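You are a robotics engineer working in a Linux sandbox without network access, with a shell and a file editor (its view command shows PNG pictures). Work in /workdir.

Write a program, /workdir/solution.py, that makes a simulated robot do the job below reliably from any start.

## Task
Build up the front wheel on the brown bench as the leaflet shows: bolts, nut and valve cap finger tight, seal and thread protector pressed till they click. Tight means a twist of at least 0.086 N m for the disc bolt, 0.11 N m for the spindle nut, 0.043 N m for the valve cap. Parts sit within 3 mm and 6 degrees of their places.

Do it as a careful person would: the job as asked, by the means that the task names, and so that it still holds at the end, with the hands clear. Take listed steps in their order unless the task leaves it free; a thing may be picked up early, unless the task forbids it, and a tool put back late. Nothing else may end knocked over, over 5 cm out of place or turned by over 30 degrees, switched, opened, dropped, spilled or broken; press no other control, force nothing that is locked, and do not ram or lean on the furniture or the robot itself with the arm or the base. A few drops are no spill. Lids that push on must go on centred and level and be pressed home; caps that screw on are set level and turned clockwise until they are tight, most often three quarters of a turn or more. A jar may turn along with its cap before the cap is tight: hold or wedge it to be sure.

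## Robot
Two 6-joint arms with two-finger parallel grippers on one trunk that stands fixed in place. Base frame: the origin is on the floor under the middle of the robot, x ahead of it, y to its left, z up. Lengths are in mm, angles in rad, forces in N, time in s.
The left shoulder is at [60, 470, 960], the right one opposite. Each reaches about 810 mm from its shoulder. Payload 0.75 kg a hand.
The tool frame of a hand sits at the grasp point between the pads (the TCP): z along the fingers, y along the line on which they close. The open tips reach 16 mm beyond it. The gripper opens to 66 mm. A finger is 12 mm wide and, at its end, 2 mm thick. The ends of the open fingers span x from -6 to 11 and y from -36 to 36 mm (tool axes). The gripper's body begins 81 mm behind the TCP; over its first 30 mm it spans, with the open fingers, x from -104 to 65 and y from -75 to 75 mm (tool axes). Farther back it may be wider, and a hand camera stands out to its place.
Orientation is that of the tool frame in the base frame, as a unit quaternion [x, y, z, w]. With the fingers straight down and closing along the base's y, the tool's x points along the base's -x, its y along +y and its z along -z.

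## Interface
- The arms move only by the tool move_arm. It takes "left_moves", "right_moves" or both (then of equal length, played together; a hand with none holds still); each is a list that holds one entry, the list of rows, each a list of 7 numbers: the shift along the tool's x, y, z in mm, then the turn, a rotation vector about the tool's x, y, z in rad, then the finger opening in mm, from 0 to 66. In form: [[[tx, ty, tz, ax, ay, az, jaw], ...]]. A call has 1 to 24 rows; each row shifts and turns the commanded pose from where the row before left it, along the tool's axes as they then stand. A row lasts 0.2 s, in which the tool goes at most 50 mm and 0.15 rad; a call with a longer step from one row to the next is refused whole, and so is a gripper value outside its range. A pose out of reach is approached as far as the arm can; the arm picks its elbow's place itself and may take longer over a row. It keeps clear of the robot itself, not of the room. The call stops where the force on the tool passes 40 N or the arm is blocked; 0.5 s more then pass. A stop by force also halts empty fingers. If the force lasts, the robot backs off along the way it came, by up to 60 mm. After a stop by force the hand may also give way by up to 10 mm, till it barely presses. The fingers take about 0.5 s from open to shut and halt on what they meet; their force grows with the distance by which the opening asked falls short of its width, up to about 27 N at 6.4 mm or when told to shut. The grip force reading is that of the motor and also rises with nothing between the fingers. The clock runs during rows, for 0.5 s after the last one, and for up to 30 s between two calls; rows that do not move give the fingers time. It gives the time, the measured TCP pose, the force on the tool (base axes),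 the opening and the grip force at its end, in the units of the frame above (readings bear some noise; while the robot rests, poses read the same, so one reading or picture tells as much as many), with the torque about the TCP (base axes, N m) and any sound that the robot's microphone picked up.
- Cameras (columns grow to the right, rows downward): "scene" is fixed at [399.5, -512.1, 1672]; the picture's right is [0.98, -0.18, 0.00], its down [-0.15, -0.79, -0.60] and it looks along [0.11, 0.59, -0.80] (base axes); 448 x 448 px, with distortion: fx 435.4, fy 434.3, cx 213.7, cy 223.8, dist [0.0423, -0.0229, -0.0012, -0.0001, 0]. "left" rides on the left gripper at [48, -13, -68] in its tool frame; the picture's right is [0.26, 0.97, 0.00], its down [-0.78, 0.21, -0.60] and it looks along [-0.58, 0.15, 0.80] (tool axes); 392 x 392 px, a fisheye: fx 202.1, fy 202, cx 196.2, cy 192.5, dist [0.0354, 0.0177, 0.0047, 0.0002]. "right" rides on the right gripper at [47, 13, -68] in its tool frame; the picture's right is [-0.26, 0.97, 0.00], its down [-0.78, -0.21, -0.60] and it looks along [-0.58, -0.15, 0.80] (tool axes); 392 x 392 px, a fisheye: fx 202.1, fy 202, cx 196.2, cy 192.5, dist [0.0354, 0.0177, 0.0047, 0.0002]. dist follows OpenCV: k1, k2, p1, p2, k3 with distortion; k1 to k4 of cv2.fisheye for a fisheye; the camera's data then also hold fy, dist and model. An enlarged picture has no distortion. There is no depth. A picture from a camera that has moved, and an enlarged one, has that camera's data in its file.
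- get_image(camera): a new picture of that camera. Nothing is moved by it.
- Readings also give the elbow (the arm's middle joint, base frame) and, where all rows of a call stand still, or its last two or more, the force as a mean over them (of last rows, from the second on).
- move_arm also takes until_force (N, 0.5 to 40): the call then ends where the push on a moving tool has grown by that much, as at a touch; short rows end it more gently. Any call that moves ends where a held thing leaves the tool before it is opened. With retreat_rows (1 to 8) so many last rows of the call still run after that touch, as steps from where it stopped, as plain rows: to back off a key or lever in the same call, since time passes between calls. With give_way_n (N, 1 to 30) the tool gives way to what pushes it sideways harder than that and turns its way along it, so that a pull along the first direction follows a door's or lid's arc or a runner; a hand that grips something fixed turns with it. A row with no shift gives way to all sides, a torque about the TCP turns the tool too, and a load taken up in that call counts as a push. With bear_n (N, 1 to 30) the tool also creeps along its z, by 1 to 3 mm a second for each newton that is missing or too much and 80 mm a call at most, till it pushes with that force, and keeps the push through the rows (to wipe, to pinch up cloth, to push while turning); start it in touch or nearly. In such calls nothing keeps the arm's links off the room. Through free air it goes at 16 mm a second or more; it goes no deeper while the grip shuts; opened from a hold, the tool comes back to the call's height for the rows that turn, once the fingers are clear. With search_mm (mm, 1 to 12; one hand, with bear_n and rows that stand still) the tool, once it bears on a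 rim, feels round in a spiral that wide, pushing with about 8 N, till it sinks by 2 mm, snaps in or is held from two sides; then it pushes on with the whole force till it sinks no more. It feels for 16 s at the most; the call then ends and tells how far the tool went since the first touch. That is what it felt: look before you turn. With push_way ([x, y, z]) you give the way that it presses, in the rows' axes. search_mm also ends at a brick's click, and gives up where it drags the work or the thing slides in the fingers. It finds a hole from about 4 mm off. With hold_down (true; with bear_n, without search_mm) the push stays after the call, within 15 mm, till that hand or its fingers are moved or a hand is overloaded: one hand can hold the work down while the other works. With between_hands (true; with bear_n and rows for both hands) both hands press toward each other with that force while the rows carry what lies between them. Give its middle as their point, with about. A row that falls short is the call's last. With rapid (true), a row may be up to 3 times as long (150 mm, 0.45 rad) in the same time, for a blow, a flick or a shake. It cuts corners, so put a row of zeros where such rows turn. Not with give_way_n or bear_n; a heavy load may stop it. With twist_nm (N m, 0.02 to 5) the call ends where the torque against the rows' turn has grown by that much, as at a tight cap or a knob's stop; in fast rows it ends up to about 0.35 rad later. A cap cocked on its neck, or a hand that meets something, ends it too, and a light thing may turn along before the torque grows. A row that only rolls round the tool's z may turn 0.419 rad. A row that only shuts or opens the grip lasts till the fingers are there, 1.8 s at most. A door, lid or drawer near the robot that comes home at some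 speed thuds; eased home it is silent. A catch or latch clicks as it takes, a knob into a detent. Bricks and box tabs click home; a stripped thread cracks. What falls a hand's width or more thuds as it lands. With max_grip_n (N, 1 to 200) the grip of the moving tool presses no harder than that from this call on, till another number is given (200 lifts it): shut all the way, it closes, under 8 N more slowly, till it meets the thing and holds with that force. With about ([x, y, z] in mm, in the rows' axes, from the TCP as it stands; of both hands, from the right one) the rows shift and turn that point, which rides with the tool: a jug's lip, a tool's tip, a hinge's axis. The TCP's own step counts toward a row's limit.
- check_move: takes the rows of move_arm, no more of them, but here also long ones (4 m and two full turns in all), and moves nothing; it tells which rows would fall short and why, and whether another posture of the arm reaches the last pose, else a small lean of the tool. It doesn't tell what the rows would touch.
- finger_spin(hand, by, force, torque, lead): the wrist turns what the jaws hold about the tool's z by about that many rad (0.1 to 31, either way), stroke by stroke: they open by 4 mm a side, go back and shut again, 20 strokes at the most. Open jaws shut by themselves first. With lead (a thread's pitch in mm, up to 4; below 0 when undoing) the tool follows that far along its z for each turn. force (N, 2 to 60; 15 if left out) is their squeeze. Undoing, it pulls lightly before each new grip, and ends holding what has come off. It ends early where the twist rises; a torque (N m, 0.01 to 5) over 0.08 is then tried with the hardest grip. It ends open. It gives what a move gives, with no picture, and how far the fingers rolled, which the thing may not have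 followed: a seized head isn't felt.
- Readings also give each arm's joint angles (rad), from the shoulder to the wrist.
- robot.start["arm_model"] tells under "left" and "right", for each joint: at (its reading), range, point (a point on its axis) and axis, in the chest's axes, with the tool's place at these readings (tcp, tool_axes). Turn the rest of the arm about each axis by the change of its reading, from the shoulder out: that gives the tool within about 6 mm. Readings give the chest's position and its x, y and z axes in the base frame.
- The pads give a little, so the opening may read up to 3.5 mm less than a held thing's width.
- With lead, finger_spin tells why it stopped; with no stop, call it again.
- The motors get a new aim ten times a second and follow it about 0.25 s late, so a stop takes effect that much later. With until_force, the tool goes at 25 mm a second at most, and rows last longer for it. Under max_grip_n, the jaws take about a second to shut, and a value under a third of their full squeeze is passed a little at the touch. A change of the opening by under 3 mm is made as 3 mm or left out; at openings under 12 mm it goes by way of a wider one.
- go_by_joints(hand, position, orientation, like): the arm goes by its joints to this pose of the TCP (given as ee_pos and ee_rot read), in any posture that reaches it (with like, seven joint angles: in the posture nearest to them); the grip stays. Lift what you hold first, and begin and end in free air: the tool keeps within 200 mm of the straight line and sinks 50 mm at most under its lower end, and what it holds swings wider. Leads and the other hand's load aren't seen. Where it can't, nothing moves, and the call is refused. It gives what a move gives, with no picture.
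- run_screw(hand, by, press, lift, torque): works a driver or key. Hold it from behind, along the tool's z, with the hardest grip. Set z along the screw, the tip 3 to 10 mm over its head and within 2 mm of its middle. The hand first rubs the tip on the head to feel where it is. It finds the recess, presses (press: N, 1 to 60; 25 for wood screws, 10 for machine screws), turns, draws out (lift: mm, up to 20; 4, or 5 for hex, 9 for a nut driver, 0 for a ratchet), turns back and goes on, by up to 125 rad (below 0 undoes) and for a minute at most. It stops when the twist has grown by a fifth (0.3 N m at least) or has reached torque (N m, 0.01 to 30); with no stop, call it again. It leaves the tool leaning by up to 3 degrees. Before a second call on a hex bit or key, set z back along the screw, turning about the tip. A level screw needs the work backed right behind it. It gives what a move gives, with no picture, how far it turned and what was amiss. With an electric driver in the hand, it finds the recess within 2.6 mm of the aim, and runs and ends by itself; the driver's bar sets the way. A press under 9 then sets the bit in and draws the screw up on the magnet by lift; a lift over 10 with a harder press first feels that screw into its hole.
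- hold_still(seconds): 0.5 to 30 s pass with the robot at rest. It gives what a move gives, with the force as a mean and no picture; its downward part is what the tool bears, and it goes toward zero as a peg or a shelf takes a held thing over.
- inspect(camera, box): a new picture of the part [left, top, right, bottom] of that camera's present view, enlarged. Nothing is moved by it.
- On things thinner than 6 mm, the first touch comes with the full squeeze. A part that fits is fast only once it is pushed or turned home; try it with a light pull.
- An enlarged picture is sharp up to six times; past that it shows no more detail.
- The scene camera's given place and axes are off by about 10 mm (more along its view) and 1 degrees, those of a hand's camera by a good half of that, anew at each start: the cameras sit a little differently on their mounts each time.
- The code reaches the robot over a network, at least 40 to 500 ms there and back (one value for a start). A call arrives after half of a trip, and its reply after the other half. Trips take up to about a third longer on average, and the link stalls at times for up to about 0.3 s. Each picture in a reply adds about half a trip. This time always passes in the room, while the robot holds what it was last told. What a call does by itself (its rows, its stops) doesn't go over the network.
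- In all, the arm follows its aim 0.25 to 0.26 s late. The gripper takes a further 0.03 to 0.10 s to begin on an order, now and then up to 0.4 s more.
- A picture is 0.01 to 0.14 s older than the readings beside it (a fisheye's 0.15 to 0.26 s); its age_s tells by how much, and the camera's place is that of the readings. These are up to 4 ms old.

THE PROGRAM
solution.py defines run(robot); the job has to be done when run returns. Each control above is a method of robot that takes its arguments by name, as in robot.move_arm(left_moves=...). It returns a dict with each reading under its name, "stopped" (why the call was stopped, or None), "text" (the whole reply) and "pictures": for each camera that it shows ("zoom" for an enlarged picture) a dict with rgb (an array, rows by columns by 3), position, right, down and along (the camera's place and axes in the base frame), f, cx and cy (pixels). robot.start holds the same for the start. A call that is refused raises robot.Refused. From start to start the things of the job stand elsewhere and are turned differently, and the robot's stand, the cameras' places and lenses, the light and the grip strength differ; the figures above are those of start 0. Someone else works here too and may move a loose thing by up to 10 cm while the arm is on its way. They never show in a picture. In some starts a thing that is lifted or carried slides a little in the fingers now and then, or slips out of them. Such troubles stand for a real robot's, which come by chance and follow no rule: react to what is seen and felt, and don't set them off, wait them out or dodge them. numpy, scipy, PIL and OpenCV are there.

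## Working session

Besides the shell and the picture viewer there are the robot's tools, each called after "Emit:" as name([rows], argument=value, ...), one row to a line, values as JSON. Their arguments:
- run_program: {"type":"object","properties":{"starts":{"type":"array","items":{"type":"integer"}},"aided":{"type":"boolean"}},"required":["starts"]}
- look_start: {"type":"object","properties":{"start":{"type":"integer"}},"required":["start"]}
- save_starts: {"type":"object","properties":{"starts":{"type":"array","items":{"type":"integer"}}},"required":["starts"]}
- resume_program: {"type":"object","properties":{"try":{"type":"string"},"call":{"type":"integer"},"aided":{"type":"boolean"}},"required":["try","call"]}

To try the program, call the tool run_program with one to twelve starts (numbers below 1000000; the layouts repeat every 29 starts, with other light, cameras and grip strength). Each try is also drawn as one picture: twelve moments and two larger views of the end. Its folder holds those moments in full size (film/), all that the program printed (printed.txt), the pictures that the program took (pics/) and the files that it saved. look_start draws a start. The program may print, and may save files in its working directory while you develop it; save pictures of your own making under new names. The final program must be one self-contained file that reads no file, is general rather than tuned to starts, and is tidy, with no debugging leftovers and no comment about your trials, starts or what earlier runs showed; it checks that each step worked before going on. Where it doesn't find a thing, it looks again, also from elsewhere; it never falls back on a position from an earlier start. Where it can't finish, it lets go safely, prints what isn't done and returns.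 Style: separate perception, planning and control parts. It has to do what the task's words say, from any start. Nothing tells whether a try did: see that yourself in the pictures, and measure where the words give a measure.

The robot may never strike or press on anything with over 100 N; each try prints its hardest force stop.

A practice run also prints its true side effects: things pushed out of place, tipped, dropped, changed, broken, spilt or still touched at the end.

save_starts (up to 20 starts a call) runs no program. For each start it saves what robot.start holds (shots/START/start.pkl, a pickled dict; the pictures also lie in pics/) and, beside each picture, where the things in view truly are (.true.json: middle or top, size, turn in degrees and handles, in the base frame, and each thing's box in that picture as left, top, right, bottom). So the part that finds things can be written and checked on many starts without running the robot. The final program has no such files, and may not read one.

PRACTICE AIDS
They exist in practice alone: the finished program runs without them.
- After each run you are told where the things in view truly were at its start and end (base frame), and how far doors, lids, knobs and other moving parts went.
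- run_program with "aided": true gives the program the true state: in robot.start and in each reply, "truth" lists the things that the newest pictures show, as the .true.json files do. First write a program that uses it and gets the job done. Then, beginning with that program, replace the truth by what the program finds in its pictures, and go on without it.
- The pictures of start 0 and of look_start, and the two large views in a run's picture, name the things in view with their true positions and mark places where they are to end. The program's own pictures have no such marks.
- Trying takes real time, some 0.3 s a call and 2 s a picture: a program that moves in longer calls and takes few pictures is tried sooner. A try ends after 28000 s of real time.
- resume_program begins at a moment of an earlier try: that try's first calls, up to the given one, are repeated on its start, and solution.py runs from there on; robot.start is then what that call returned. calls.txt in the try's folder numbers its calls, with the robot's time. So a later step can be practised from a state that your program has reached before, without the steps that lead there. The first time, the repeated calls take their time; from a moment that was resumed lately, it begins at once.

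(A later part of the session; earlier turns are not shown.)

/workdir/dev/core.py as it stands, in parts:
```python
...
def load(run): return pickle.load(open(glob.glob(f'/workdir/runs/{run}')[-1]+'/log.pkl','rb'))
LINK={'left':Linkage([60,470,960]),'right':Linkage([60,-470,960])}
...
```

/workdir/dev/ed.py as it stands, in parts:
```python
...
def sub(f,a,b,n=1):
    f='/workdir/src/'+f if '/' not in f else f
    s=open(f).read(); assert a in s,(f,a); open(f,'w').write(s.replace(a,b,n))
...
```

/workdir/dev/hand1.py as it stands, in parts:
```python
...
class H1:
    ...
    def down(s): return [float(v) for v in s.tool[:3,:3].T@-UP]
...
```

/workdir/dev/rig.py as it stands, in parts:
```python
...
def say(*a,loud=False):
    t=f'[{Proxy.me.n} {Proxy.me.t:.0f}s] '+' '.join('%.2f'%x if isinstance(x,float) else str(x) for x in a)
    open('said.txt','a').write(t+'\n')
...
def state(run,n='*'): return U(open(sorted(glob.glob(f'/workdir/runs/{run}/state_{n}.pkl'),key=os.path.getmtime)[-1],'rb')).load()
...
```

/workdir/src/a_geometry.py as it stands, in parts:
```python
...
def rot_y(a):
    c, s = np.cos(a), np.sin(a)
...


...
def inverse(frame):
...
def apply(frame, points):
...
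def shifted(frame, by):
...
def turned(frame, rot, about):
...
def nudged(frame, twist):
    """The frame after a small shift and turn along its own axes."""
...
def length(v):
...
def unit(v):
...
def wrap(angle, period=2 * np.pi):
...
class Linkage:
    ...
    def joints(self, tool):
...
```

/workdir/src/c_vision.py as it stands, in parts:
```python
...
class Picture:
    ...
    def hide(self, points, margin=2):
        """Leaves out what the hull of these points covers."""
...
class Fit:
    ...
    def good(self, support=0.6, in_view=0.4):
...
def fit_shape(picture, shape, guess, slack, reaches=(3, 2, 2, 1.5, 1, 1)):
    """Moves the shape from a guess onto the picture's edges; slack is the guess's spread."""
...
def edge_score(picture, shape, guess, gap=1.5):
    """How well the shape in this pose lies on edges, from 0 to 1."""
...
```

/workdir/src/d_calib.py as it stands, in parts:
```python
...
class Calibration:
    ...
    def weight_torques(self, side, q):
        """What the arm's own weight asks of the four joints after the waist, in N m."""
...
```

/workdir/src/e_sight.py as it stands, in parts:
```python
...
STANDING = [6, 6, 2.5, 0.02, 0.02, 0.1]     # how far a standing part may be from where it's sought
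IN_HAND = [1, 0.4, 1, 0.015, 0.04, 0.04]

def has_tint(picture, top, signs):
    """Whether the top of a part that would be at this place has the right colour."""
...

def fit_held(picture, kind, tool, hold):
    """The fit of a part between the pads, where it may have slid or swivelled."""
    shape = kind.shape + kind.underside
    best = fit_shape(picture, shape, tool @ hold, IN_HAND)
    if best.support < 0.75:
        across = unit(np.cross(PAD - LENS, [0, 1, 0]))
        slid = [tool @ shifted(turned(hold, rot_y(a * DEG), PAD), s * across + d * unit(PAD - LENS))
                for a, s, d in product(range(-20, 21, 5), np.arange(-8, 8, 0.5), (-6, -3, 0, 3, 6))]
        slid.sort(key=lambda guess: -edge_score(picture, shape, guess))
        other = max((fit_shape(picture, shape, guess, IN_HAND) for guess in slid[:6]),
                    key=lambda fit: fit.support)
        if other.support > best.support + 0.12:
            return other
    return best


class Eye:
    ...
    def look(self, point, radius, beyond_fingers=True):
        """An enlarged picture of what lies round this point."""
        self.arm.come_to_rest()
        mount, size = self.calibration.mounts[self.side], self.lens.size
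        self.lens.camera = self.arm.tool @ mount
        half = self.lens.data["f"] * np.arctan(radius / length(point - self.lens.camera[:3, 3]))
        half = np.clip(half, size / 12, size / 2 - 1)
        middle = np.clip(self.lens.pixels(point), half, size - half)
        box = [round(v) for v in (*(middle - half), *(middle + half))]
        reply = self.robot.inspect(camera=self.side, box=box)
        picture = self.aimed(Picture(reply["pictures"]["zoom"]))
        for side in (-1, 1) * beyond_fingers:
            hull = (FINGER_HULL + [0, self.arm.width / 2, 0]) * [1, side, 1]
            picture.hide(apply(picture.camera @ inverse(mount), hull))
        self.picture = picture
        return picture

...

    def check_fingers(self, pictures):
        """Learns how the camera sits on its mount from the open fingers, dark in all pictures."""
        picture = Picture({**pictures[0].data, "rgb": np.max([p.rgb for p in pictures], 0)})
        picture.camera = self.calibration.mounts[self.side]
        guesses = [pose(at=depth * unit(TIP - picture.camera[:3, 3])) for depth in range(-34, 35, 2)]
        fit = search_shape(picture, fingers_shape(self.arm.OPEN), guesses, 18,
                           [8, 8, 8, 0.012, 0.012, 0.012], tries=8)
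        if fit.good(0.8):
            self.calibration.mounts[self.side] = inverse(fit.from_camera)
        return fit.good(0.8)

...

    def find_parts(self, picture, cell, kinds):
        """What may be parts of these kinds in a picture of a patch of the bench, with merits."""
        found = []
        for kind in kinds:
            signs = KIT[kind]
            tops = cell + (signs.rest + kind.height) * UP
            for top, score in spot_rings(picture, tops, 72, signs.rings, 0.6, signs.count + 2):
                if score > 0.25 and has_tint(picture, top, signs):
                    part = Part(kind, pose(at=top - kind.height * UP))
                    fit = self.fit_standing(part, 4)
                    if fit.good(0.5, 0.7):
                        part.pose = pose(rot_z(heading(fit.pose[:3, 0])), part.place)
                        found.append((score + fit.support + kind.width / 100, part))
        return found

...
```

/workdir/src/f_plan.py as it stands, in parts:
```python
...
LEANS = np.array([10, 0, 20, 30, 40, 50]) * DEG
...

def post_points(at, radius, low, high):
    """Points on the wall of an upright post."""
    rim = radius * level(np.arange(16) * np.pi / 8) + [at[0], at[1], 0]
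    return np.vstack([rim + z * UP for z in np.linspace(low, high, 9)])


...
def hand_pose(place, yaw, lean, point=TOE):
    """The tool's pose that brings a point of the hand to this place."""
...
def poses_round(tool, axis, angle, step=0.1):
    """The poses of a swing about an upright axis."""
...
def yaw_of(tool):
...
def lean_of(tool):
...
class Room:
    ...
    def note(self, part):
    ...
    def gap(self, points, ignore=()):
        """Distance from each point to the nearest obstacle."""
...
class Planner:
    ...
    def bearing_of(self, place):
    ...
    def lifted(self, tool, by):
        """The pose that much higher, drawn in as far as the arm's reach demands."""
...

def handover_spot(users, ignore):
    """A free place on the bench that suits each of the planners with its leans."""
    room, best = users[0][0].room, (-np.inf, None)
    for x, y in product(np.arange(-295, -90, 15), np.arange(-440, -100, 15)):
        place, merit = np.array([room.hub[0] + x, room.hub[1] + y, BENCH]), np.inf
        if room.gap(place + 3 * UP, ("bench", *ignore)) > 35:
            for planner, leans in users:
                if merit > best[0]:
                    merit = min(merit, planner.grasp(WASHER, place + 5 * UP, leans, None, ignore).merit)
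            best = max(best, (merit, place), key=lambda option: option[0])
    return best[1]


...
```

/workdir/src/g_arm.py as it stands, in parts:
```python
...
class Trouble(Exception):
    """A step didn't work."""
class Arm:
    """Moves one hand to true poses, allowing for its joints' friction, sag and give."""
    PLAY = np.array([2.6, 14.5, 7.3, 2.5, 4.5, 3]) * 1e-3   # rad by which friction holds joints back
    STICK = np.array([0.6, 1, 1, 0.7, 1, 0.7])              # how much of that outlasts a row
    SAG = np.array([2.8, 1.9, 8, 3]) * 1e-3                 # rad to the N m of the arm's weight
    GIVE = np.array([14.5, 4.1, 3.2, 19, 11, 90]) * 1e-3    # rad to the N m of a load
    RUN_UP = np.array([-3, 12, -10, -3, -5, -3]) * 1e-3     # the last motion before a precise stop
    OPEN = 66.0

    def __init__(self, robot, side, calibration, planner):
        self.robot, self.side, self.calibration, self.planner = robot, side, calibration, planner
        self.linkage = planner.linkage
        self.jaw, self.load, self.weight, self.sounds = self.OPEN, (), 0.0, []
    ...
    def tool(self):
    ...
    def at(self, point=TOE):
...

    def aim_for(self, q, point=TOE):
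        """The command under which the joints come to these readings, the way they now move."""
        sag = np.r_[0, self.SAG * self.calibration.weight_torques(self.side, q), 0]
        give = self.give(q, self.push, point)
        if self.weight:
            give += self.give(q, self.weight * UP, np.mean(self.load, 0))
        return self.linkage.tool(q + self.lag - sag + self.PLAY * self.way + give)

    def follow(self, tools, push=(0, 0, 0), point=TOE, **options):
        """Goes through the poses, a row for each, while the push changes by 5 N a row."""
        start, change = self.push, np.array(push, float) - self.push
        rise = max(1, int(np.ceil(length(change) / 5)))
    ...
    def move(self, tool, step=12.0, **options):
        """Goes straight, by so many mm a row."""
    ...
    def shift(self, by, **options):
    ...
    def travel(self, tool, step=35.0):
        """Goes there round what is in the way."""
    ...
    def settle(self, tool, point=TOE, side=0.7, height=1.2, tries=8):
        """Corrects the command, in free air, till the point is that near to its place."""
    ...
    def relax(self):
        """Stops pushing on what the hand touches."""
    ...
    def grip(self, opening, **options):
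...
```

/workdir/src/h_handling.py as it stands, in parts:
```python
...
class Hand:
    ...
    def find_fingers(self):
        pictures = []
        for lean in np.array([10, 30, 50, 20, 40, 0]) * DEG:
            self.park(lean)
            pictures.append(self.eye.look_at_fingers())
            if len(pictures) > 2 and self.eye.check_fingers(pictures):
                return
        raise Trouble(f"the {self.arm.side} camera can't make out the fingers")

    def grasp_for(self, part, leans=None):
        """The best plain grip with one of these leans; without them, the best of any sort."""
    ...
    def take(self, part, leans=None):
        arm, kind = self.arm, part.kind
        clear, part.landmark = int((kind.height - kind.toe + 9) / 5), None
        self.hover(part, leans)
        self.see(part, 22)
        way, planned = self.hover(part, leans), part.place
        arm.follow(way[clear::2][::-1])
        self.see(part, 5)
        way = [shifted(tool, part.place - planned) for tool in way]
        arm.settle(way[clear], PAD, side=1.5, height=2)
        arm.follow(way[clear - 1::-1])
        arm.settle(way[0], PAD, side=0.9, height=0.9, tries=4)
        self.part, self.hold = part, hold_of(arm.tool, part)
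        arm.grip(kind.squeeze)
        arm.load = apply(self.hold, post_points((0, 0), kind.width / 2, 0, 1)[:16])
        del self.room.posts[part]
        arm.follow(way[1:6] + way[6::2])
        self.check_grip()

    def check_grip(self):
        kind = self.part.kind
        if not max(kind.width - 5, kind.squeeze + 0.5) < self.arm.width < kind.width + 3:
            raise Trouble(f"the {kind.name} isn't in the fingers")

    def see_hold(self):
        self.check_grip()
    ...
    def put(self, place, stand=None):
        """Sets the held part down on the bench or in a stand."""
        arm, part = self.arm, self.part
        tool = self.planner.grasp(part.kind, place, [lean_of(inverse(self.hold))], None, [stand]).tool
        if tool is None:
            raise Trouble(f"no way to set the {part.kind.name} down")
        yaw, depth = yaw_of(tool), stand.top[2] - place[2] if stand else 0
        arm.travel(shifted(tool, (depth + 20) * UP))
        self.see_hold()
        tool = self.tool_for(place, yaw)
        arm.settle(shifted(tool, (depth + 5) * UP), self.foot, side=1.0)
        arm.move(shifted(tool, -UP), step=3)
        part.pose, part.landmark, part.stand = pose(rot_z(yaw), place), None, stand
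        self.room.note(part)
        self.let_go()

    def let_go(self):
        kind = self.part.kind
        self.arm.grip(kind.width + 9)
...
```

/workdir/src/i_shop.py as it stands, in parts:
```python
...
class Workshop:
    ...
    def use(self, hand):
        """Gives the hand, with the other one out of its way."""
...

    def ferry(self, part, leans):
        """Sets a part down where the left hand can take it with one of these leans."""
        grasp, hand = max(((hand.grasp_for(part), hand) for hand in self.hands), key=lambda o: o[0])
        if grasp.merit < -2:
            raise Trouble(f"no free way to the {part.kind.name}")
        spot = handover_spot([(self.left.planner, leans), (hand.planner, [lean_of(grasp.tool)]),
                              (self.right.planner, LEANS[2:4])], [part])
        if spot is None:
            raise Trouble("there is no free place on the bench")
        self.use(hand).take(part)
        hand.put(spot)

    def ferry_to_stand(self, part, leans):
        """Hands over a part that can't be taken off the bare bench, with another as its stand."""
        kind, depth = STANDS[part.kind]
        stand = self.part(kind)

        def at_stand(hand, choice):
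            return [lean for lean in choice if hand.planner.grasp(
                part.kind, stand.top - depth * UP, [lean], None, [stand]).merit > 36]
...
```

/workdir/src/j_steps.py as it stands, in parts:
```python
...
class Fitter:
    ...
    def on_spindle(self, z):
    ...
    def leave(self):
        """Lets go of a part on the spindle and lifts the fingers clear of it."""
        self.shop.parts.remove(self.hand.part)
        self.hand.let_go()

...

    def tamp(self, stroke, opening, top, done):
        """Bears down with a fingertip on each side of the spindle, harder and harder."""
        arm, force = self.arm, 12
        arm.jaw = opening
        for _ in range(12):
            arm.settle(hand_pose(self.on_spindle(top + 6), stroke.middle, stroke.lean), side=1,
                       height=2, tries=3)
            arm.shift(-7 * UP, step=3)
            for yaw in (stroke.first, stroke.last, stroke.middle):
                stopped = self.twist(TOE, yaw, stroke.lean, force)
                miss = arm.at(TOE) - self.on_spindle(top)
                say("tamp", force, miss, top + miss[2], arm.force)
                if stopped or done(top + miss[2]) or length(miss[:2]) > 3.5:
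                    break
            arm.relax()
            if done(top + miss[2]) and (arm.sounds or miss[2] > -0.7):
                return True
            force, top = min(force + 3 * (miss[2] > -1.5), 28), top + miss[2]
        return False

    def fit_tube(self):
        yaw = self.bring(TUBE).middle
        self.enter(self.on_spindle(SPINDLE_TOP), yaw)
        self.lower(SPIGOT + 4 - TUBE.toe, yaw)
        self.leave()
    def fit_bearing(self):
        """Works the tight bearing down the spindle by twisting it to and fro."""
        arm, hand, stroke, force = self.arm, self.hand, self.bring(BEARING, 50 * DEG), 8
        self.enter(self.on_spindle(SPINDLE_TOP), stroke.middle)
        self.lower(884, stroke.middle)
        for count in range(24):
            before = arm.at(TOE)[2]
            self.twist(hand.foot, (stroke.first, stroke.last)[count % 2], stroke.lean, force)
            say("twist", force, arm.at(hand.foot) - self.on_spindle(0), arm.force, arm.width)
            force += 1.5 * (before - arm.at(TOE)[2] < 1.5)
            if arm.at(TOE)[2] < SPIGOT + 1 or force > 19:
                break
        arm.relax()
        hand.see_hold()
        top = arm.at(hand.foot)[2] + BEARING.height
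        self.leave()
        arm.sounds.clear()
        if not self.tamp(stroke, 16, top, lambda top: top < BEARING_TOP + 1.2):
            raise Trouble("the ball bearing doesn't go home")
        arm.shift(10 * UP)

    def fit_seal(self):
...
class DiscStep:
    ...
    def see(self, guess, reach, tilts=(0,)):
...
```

```bash
cd /workdir/dev; python3 - <<'EOF'
from rig import *
np.set_printoptions(precision=1)
for runs in(('050_start0','048_start0','047_start0'),('050_start6','049_start6','043_start6'),('050_start15',)):
  c=state(runs[0]).calibration
  for h in('left','right'):
    D=[]
    for run in runs:
        L=[e for e in load(run) if e['kind']=='move' and e.get('h')==h]
        for p,e in zip(L,L[1:]):
            if e['name']=='move_arm' and not e['push'].any() and not e['r']['stopped'] and not any(w in e['where'] for w in('tamp','enter','grip','settle','lower','relax')):
                rows=np.array(e['args'][h+'_moves'][0]);A=LINK[h].tool(e['aim']);B=A@inverse(nudged(np.eye(4),rows[-1,:6]));d=e['aim']-LINK[h].joints(B)
                t=c.weight_torques(h,e['q']);D.append(np.r_[d,e['aim']-e['q']+np.r_[0,Arm.SAG*t,0],0,t,0])
    D=np.array(D);o=[]
    for j in(1,2,4):
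        m=abs(D[:,j])>.004;s=np.sign(D[m,j]);t=abs(D[m,12+j]);X=np.c_[s,s*t,s*0+1,t];y=D[m,6+j]*1e3;k=np.linalg.lstsq(X,y,rcond=None)[0];o.append(f'j{j} {k} sd {np.std(y-X@k):.1f} t {t.min():.1f}-{t.max():.1f}')
    print(runs[0],h[0],len(D),*o,sep=' | ')
EOF
```

```text
050_start0 | l | 115 | j1 [ 3.7  1.3 -6.8  1.1] sd 5.2 t 3.8-11.4 | j2 [ 4.1  0.9 17.4 -3.6] sd 10.2 t 3.3-5.0 | j4 [ 4.4 -1.2  1.2 -1.3] sd 6.8 t 0.0-0.7
050_start0 | r | 63 | j1 [ 5.6  1.  -2.2  0.9] sd 6.4 t 3.8-11.6 | j2 [-49.8  13.2  60.5 -14.4] sd 11.0 t 3.6-5.1 | j4 [0.5 9.9 0.2 4.7] sd 6.6 t 0.2-0.8
050_start6 | l | 170 | j1 [8.4 0.6 1.  0.4] sd 6.7 t 1.6-11.5 | j2 [-2.8  2.8  3.  -0.8] sd 10.9 t 2.7-4.8 | j4 [ 1.9  7.1 -0.  -1.8] sd 6.7 t 0.0-0.7
050_start6 | r | 89 | j1 [9.3 0.7 3.2 0.1] sd 5.0 t 3.8-10.7 | j2 [ 1.3  1.9 -4.2  1.4] sd 7.6 t 3.5-5.1 | j4 [  0.1   7.9   2.8 -13.7] sd 6.0 t 0.2-0.8
050_start15 | l | 42 | j1 [ 4.9  1.2 -0.8  0.9] sd 3.5 t 3.8-11.2 | j2 [ 6.9  0.7 -6.6  0.5] sd 8.0 t 3.2-4.9 | j4 [ 1.3 16.3  0.7  6.4] sd 6.3 t 0.0-0.7
050_start15 | r | 36 | j1 [7.2 1.  0.5 0.7] sd 4.9 t 3.8-11.5 | j2 [ 5.2  0.9 -4.6  0.2] sd 6.2 t 3.3-5.1 | j4 [ 4.5  0.9  5.3 -4.5] sd 5.1 t 0.2-0.8
```

```bash
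cd /workdir/dev && python3 - <<'EOF'
from ed import *
sub('g_arm.py','PLAY = np.array([2.6, 14.5, 7.3, 2.5, 4.5, 3]) * 1e-3   # rad by which friction holds joints back\n','PLAY = np.array([2.6, 6.5, 5, 2.5, 3, 3]) * 1e-3        # rad by which friction holds joints back\n    DRAG = np.array([1, 1, 0, 5]) * 1e-3                    # more of it, to the N m of the arm\'s weight\n')
sub('g_arm.py','[2.8, 1.9, 8, 3]','[2.35, 1.9, 8, 3]');sub('g_arm.py','8, 3]) * 1e-3                 #','8, 3]) * 1e-3                #')
put('g_arm.py','''
    def aim_for(self, q, point=TOE):
        """The command under which the joints come to these readings, the way they now move."""
        torques = self.calibration.weight_torques(self.side, q)
        play = self.PLAY + np.r_[0, self.DRAG * np.abs(torques), 0]
        lag = self.lag * (1 + self.way * np.sign(self.RUN_UP)) / 2
        give = self.give(q, self.push, point)
        if self.weight:
            give += self.give(q, self.weight * UP, np.mean(self.load, 0))
        return self.linkage.tool(q + lag + play * self.way + give - np.r_[0, self.SAG * torques, 0])
''')
put('g_arm.py','''
    def rise(self, height):
        """Goes straight up till the toes are truly this high."""
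        for _ in range(4):
            if self.at()[2] < height:
                self.move(self.planner.lifted(self.goal, height + 4 - self.at()[2]), step=8)
''',after='shift')
sub('h_handling.py','self.eye.check_fingers(pictures):','self.eye.check_fingers(pictures, 1 - 0.06 * len(pictures)):')
sub('e_sight.py','check_fingers(self, pictures)','check_fingers(self, pictures, support)');sub('e_sight.py','fit.good(0.8)','fit.good(support)',2)
put('h_handling.py','''
    def check_grip(self):
        kind = self.part.kind
        if not (kind.squeeze or kind.width - 5) < self.arm.width < kind.width + 3:
            raise Trouble(f"the {kind.name} isn't in the fingers")
''')
put('h_handling.py','''
    def let_go(self, top):
        """Opens the fingers and lifts them over this height."""
        self.arm.grip(self.part.kind.width + 9)
        self.part, self.arm.load = None, ()
        self.arm.rise(top + 10)
''')
sub('h_handling.py','self.let_go()','self.let_go(part.top[2])')
sub('h_handling.py','''        arm.move(shifted(tool, -UP), step=3)
''','''        arm.move(shifted(tool, -UP), step=3)
        if arm.at(self.foot)[2] > place[2] + 1.2:
            arm.shift(-4 * UP, step=2)
        say("put", part.kind.name, arm.at(self.foot) - place)
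        if arm.at(self.foot)[2] > place[2] + 3:
            raise Trouble(f"something is in the way of the {part.kind.name}")
''')
sub('h_handling.py','kind.width / 2, 0, 1)[:16])','kind.width / 2, 0, kind.height, 2))')
sub('f_plan.py','def post_points(at, radius, low, high):','def post_points(at, radius, low, high, rings=9):');sub('f_plan.py','np.linspace(low, high, 9)','np.linspace(low, high, rings)')
sub('e_sight.py','''        self.picture = picture
''','''        if beyond_fingers and len(self.arm.load) and not self.arm.weight:
            picture.hide(apply(picture.camera @ inverse(mount), self.arm.load), 6)
        self.picture = picture
''')
sub('e_sight.py','def find_parts(self, picture, cell, kinds):','def find_parts(self, picture, cell, kinds, known=()):')
sub('e_sight.py','''                if score > 0.25 and has_tint(picture, top, signs):''','''                if (score > 0.25 and has_tint(picture, top, signs)
                        and all(length(top - part.top) > 20 for part in known)):''')
put('h_handling.py','''
    def glance(self, place):
        """Notes any parts that have come to stand round this place."""
        middle = np.array([place[0], place[1], BENCH])
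        known = [thing for thing in self.room.posts if isinstance(thing, Part)]
        found = self.eye.find_parts(self.eye.look(middle + 10 * UP, 80), middle, KIT, known)
        for merit, part in found:
            if merit > 1.1:
                say("glance", part.kind.name, part.place, merit)
                self.room.note(part)

    def glance_ahead(self, place):
        """Looks, past the held part, at the place where it is to stand."""
        tool = hand_pose(place, self.planner.bearing_of(place), lean_of(inverse(self.hold)),
                         np.array([55, 0, 135]))
        self.arm.travel(self.planner.lifted(tool, max(0, SPIGOT - apply(tool, TOE)[2])))
        self.glance(place)
''',after='see')
sub('h_handling.py','''        self.see(part, 22)
''','''        self.see(part, 22)
        self.glance(part.place)
''')
put('i_shop.py','''
    def ferry(self, part, leans):
        """Sets a part down where the left hand can take it with one of these leans."""
        grasp, hand = max(((hand.grasp_for(part), hand) for hand in self.hands), key=lambda o: o[0])
        if grasp.merit < -2:
            raise Trouble(f"no free way to the {part.kind.name}")
        self.use(hand).take(part)
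        self.set_down(hand, [(self.left.planner, leans), (self.right.planner, LEANS[2:4])])

    def set_down(self, hand, users=()):
        """Stands the held part on a free place that also suits these planners with their leans."""
        for _ in range(3):
            spot = handover_spot([*users, (hand.planner, [lean_of(inverse(hand.hold))])])
            if spot is not None:
                hand.glance_ahead(spot)
                if self.room.is_free(spot):
                    return hand.put(spot)
        raise Trouble("there is no free place on the bench")
''')
sub('f_plan.py','def handover_spot(users, ignore):','def handover_spot(users):');sub('f_plan.py','room.gap(place + 3 * UP, ("bench", *ignore)) > 35:','room.is_free(place):');sub('f_plan.py','leans, None, ignore).merit)','leans).merit)')
put('f_plan.py','''
    def is_free(self, spot):
        return self.gap(spot + 3 * UP, ["bench"]) > 35
''',after='gap')
put('e_sight.py','''
def fit_held(picture, kind, tool, hold):
    """The fit of a part between the pads, where it may have slid or swivelled."""
    shape = kind.shape + kind.underside
    best = fit_shape(picture, shape, tool @ hold, IN_HAND / 8)
    if best.support < 0.8:
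        across = unit(np.cross(PAD - LENS, [0, 1, 0]))
        slid = [tool @ shifted(turned(hold, rot_y(a * DEG), PAD), s * across + d * unit(PAD - LENS))
                for a, s, d in product(range(-20, 21, 5), np.arange(-8, 8, 0.5), (-6, -3, 0, 3, 6))]
        slid.sort(key=lambda guess: -edge_score(picture, shape, guess))
        other = max((fit_shape(picture, shape, guess, IN_HAND) for guess in [best.pose] + slid[:6]),
                    key=lambda fit: fit.support)
        if other.support > best.support + 0.12:
            return other
    return best
''')
sub('e_sight.py','IN_HAND = [1, 0.4, 1, 0.015, 0.04, 0.04]','IN_HAND = np.array([1, 0.6, 1, 0.015, 0.04, 0.08])')
put('j_steps.py','''
    def twist(self, point, yaw, lean, force, offset=0.0):
        """Turns the hand to this heading while its point, kept on the spindle's axis, bears down."""
        arm, start = self.arm, yaw_of(self.arm.goal)
        place = self.on_spindle(arm.at(point)[2]) + offset
        tool = hand_pose(place, start, lean, point)
        return arm.follow([tool] * 3 + poses_round(tool, place, wrap(yaw - start)),
                          push=-force * UP, point=point)
''')
put('j_steps.py','''
    def tamp(self, stroke, opening, top, done):
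        """Bears down with a fingertip on each side of the spindle, harder and harder."""
        arm, force, offset, home = self.arm, 12, np.zeros(3), False
        arm.grip(opening)
        for _ in range(12):
            arm.settle(hand_pose(self.on_spindle(top + 6), stroke.middle, stroke.lean), side=1,
                       height=2, tries=3)
            arm.shift(-7 * UP, step=3)
            for yaw in (stroke.first, stroke.last, stroke.middle):
                stopped = self.twist(TOE, yaw, stroke.lean, force, offset)
                miss = arm.at(TOE) - self.on_spindle(top)
                offset[:2] = np.clip(offset[:2] - 0.5 * miss[:2], -4, 4)
                say("tamp", force, miss, top + miss[2], arm.force)
                if stopped or done(top + miss[2]) or length(miss[:2]) > 3.5:
                    break
            arm.relax()
            force, top = min(force + 3 * (miss[2] > -1.5), 28), top + miss[2]
            home = done(top) and (arm.sounds or miss[2] > -0.7)
            if home:
                break
        arm.rise(SPINDLE_TOP + 10)
        return home
''')
sub('j_steps.py','        arm.shift(10 * UP)\n','',2);sub('j_steps.py','self.hand.let_go()','self.hand.let_go(SPINDLE_TOP)')
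EOF
python3 show.py 050_start0,050_start6 6 220 held 330-460; python3 -c "from rig import *"
```

```text
(no output)
```

View /tmp/m.png

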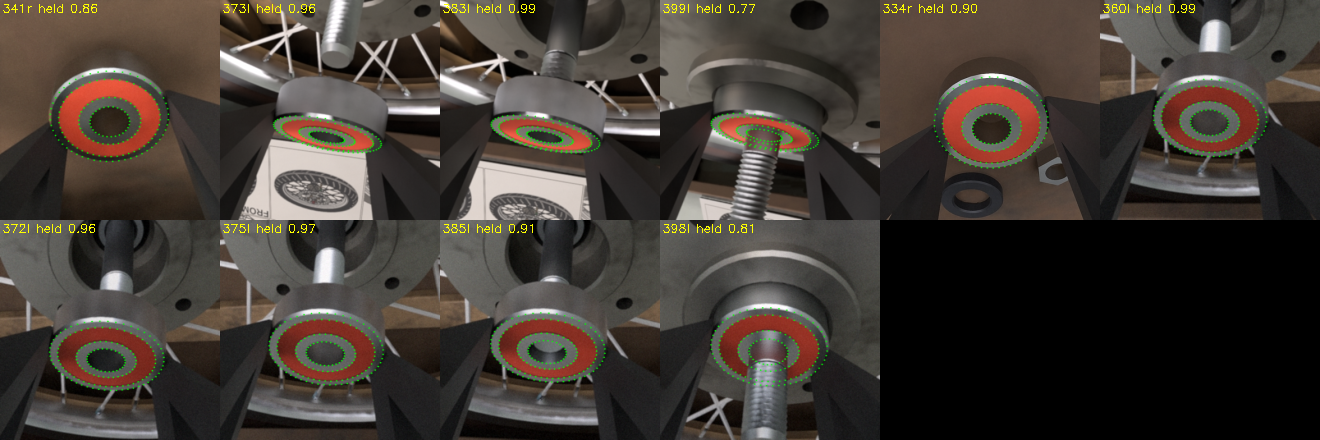

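Emit:
resume_program(try="050_start6", call=454, aided=true)

```text
start 6: the program ran to its end; ended at 758 s after 66 calls; force stops 0; side effects: fw seal is still touched; picture: runs/051_start6/film.png
truly, at the start (base frame, mm): long distance tube middle [470.0, -223.0, 770.0], turned 148.0 degrees; ball bearing middle [420.0, -159.0, 746.0], turned 71.0 degrees; brake disc middle [352.0, 667.0, 758.0], turned -84.0 degrees; short collar middle [620.0, -208.0, 751.0], turned -56.0 degrees; spindle washer middle [260.0, -59.0, 755.0], turned -85.0 degrees; dust seal middle [405.0, -87.0, 744.0], turned 180.0 degrees; disc bolt middle [255.0, -227.0, 758.0], turned -88.0 degrees; disc bolt middle [295.0, -226.0, 758.0], turned -88.0 degrees; disc bolt middle [335.0, -225.0, 758.0], turned -88.0 degrees; disc bolt middle [375.0, -224.0, 758.0], turned -88.0 degrees; spindle nut middle [355.0, -68.0, 745.0], turned -102.0 degrees; thread protector middle [273.0, 350.0, 748.0], turned -121.0 degrees; valve cap middle [265.0, 175.0, 748.0], turned -121.0 degrees; bolt block middle [315.0, -225.0, 750.0], turned -88.0 degrees; washer peg middle [260.0, -59.0, 749.0], turned -85.0 degrees; red plug middle [426.0, -378.0, 746.0], turned -90.0 degrees
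truly, at the end (base frame, mm): ball bearing middle [555.0, 230.0, 856.0], turned 145.0 degrees; brake disc middle [352.0, 667.0, 758.0], turned -84.0 degrees; short collar middle [620.0, -208.0, 751.0], turned -56.0 degrees; spindle washer middle [260.0, -59.0, 755.0], turned -85.0 degrees; dust seal middle [337.0, -119.0, 822.0], turned -143.0 degrees; disc bolt middle [255.0, -227.0, 758.0], turned -88.0 degrees; disc bolt middle [295.0, -226.0, 758.0], turned -88.0 degrees; disc bolt middle [335.0, -225.0, 758.0], turned -88.0 degrees; disc bolt middle [375.0, -224.0, 758.0], turned -88.0 degrees; spindle nut middle [355.0, -68.0, 745.0], turned -102.0 degrees; thread protector middle [273.0, 350.0, 748.0], turned -121.0 degrees; valve cap middle [265.0, 175.0, 748.0], turned -121.0 degrees; washer peg middle [260.0, -59.0, 749.0], turned -85.0 degrees; bolt block middle [315.0, -225.0, 750.0], turned -88.0 degrees; green plug middle [426.0, -476.0, 746.0], turned -90.0 degrees; green lead middle [329.0, -499.0, 743.0]
[520 758s] check_grip:96 < take:91 < fetch:127 < fetch:22 < bring:18 < fit_seal:117 < stages:98 < run:6 Trouble("the dust seal isn't in the fingers")
```

```bash
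cd /workdir; cut -c1-110 runs/$(ls runs | tail -1)/said.txt | tail -40
```

```text
[457 668s] wheel [0.31 0.14 0.  ] 0.14 0.86
[475 693s] >> t_seal/bring/fetch/fetch/ferry/take/grip stopped in row 1 (right hand): the held thing left the 
[484 711s] hold dust seal 30.20 None
[488 716s] put dust seal [ 0.21  0.07 -0.2 ]
[518 754s] >> ges/fit_seal/bring/fetch/fetch/take/grip stopped in row 1 (left hand): the held thing left the t
[520 758s] check_grip:96 < take:91 < fetch:127 < fetch:22 < bring:18 < fit_seal:117 < stages:98 < run:6 Troubl
[520 758s] end; cpu 14
```

```bash
cd /workdir && wc -l src/*.py dev/*.py && cat src/a_geometry.py src/b_parts.py
```

```text
   157 src/a_geometry.py
    20 src/b_parts.py
   265 src/c_vision.py
    98 src/c_wshapes.py
   123 src/d_calib.py
   177 src/e_sight.py
   399 src/f_plan.py
   194 src/g_arm.py
   136 src/h_handling.py
   164 src/i_shop.py
   197 src/j_steps.py
    30 dev/cal1.py
    41 dev/cal2.py
    33 dev/cal3.py
    36 dev/cal4.py
    11 dev/cal5.py
    31 dev/core.py
    19 dev/det1.py
     8 dev/det2.py
    13 dev/det3.py
    26 dev/disc1.py
    24 dev/dry.py
    18 dev/ed.py
    24 dev/exp008.py
    24 dev/exp027.py
    12 dev/exp028.py
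    18 dev/exp030.py
    36 dev/fing1.py
    38 dev/fing2.py
    53 dev/fit0.py
    20 dev/geo0.py
    22 dev/geo1.py
    14 dev/geo2.py
    15 dev/geo3.py
    73 dev/hand1.py
    43 dev/hand2.py
    27 dev/hand3.py
     6 dev/held1.py
    27 dev/hub1.py
    18 dev/hub2.py
    24 dev/kin1.py
    10 dev/lag1.py
    11 dev/lag2.py
    13 dev/lag3.py
     8 dev/lag4.py
    10 dev/lag5.py
    11 dev/lag6.py
    98 dev/lib0.py
     6 dev/main.py
    41 dev/meas1.py
     8 dev/mv.py
    76 dev/plan1.py
    18 dev/plan2.py
     7 dev/plan3.py
     9 dev/plan4.py
    98 dev/rig.py
    14 dev/show.py
     9 dev/st1.py
    16 dev/st2.py
    13 dev/sup1.py
  3190 total
"""Builds up the front wheel on the bench as its leaflet shows."""
from dataclasses import dataclass, field
from functools import lru_cache
from itertools import product, takewhile

import cv2
import numpy as np
from scipy.spatial.transform import Rotation

# =====================================================================================
# Geometry (mm, rad; poses are 4 x 4 matrices)
# =====================================================================================

DEG = np.pi / 180
UP = np.array([0.0, 0.0, 1.0])


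def rot_x(a):
    c, s = np.cos(a), np.sin(a)
    return np.array([[1, 0, 0], [0, c, -s], [0, s, c]])


def rot_y(a):
    c, s = np.cos(a), np.sin(a)
    return np.array([[c, 0, s], [0, 1, 0], [-s, 0, c]])


def rot_z(a):
    c, s = np.cos(a), np.sin(a)
    return np.array([[c, -s, 0], [s, c, 0], [0, 0, 1]])


def from_rotvec(v):
    return cv2.Rodrigues(np.array(v, float))[0]


def to_rotvec(rot):
    return Rotation.from_matrix(rot).as_rotvec()


def pose(rot=np.eye(3), at=(0, 0, 0)):
    out = np.eye(4)
    out[:3, :3], out[:3, 3] = rot, at
    return out


def inverse(frame):
    return pose(frame[:3, :3].T, -frame[:3, :3].T @ frame[:3, 3])


def apply(frame, points):
    return np.asarray(points, float) @ frame[:3, :3].T + frame[:3, 3]


def shifted(frame, by):
    return pose(frame[:3, :3], frame[:3, 3] + by)


def turned(frame, rot, about):
    return pose(rot @ frame[:3, :3], about + rot @ (frame[:3, 3] - about))


def nudged(frame, twist):
    """The frame after a small shift and turn along its own axes."""
    return frame @ pose(from_rotvec(twist[3:]), twist[:3])


def twist_between(a, b):
    step = inverse(a) @ b
    return np.r_[step[:3, 3], to_rotvec(step[:3, :3])]


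def adjoint(frame):
    """Carries a twist from the frame's own axes into those of its parent."""
    rot, out = frame[:3, :3], np.zeros((6, 6))
    out[:3, :3] = out[3:, 3:] = rot
    out[:3, 3:] = np.cross(frame[:3, 3], rot.T).T
    return out


def length(v):
    return np.linalg.norm(v, axis=-1)


def unit(v):
    return v / (length(v)[..., None] + 1e-12)


def heading(v):
    return np.arctan2(v[1], v[0])


def level(angle):
    """Level unit vectors with these headings."""
    return np.stack([np.cos(angle), np.sin(angle), np.zeros_like(angle, float)], -1)


def wrap(angle, period=2 * np.pi):
    return (angle + period / 2) % period - period / 2


def tilt_of(frame):
    return np.arccos(np.clip(frame[2, 2], -1, 1))


def tool_axes(yaw, lean=0.0):
    """Fingers down, closing level, their tips leaning toward the heading yaw."""
    return rot_z(yaw) @ rot_y(np.pi - lean)


class Linkage:
    """Kinematics of one arm: waist, shoulder, elbow and a ball wrist."""
    UPPER = np.array([59.55, 0.0, 300.0])
    FOREARM = 300.0
    HAND = 199.8
    CRANK = np.arctan2(UPPER[0], UPPER[2])

    def __init__(self, shoulder):
        self.shoulder = np.array(shoulder, float)

    def frames(self, q):
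        """The tool's pose, and a point on each joint's axis with that axis."""
        waist = rot_z(q[0])
        upper = waist @ rot_y(q[1])
        fore = upper @ rot_y(q[2] - np.pi / 2)
        rolled = fore @ rot_x(q[3])
        bent = rolled @ rot_y(q[4])
        elbow = self.shoulder + upper @ self.UPPER
        wrist = elbow + fore[:, 0] * self.FOREARM
        tool = pose(bent @ rot_x(q[5]) @ rot_y(np.pi / 2), wrist + bent[:, 0] * self.HAND)
        points = np.array([self.shoulder, self.shoulder, elbow, wrist, wrist, wrist])
        axes = np.array([UP, upper[:, 1], fore[:, 1], fore[:, 0], rolled[:, 1], bent[:, 0]])
        return tool, points, axes

    def tool(self, q):
        return self.frames(q)[0]

    def jacobian(self, q, at):
        _, points, axes = self.frames(q)
        return np.vstack([np.cross(axes, at - points).T, axes.T])

    def wrist(self, tool):
        """The wrist's place as seen from the shoulder."""
        return tool[:3, 3] - tool[:3, 2] * self.HAND - self.shoulder

    def joints(self, tool):
        a, b, w = length(self.UPPER), self.FOREARM, self.wrist(tool)
        bend = np.arccos(np.clip((w @ w - a * a - b * b) / (2 * a * b), -1, 1))
        waist = heading(w)
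        lift = (np.arctan2(length(w[:2]), w[2]) - self.CRANK
                - np.arctan2(b * np.sin(bend), a + b * np.cos(bend)))
        fore = rot_z(waist) @ rot_y(lift + bend + self.CRANK - np.pi / 2)
        m = fore.T @ tool[:3, :3] @ rot_y(-np.pi / 2)
        return np.array([waist, lift, bend + self.CRANK, np.arctan2(m[1, 0], -m[2, 0]),
                         np.arccos(np.clip(m[0, 0], -1, 1)), np.arctan2(m[0, 1], m[0, 2])])


# =====================================================================================
# The workplace and the kit (heights over the floor; all else is measured from the spindle)
# =====================================================================================

BENCH, BEARING_TOP, FLANGE, SPIGOT, SPINDLE_TOP = 740.0, 862.0, 865.0, 869.0, 910.0
BOLT_HOLES = np.array([(28, -28, 0), (28, 28, 0), (-28, -28, 0), (-28, 28, 0)], float)
VALVE = np.array([-171.4, -15.0, 877.2 - FLANGE])
DISC_THICKNESS = 3.5
DISC_TOP = FLANGE + DISC_THICKNESS

# Points of the hand, in the tool's frame.
TIP = np.array([3.0, 0.0, 16.2])      # between the middles of the fingertips
TOE = np.array([10.7, 0.0, 17.3])     # between those of their corners that a lean brings lowest
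PAD = np.array([4.4, 0.0, 11.0])      # where the axis of a held part passes
LENS = np.array([48.0, 0.0, -70.0])   # about where the camera is
SHOULDERS = {"left": (60, 470, 960), "right": (60, -470, 960)}
CAMERA_MOUNTS = {"left": pose(from_rotvec([-0.5434, -0.4183, 1.2642]), [48.3, -12.4, -70.2]),
                 "right": pose(from_rotvec([-0.4478, -0.5824, 1.7592]), [48.0, 12.6, -67.5])}
```

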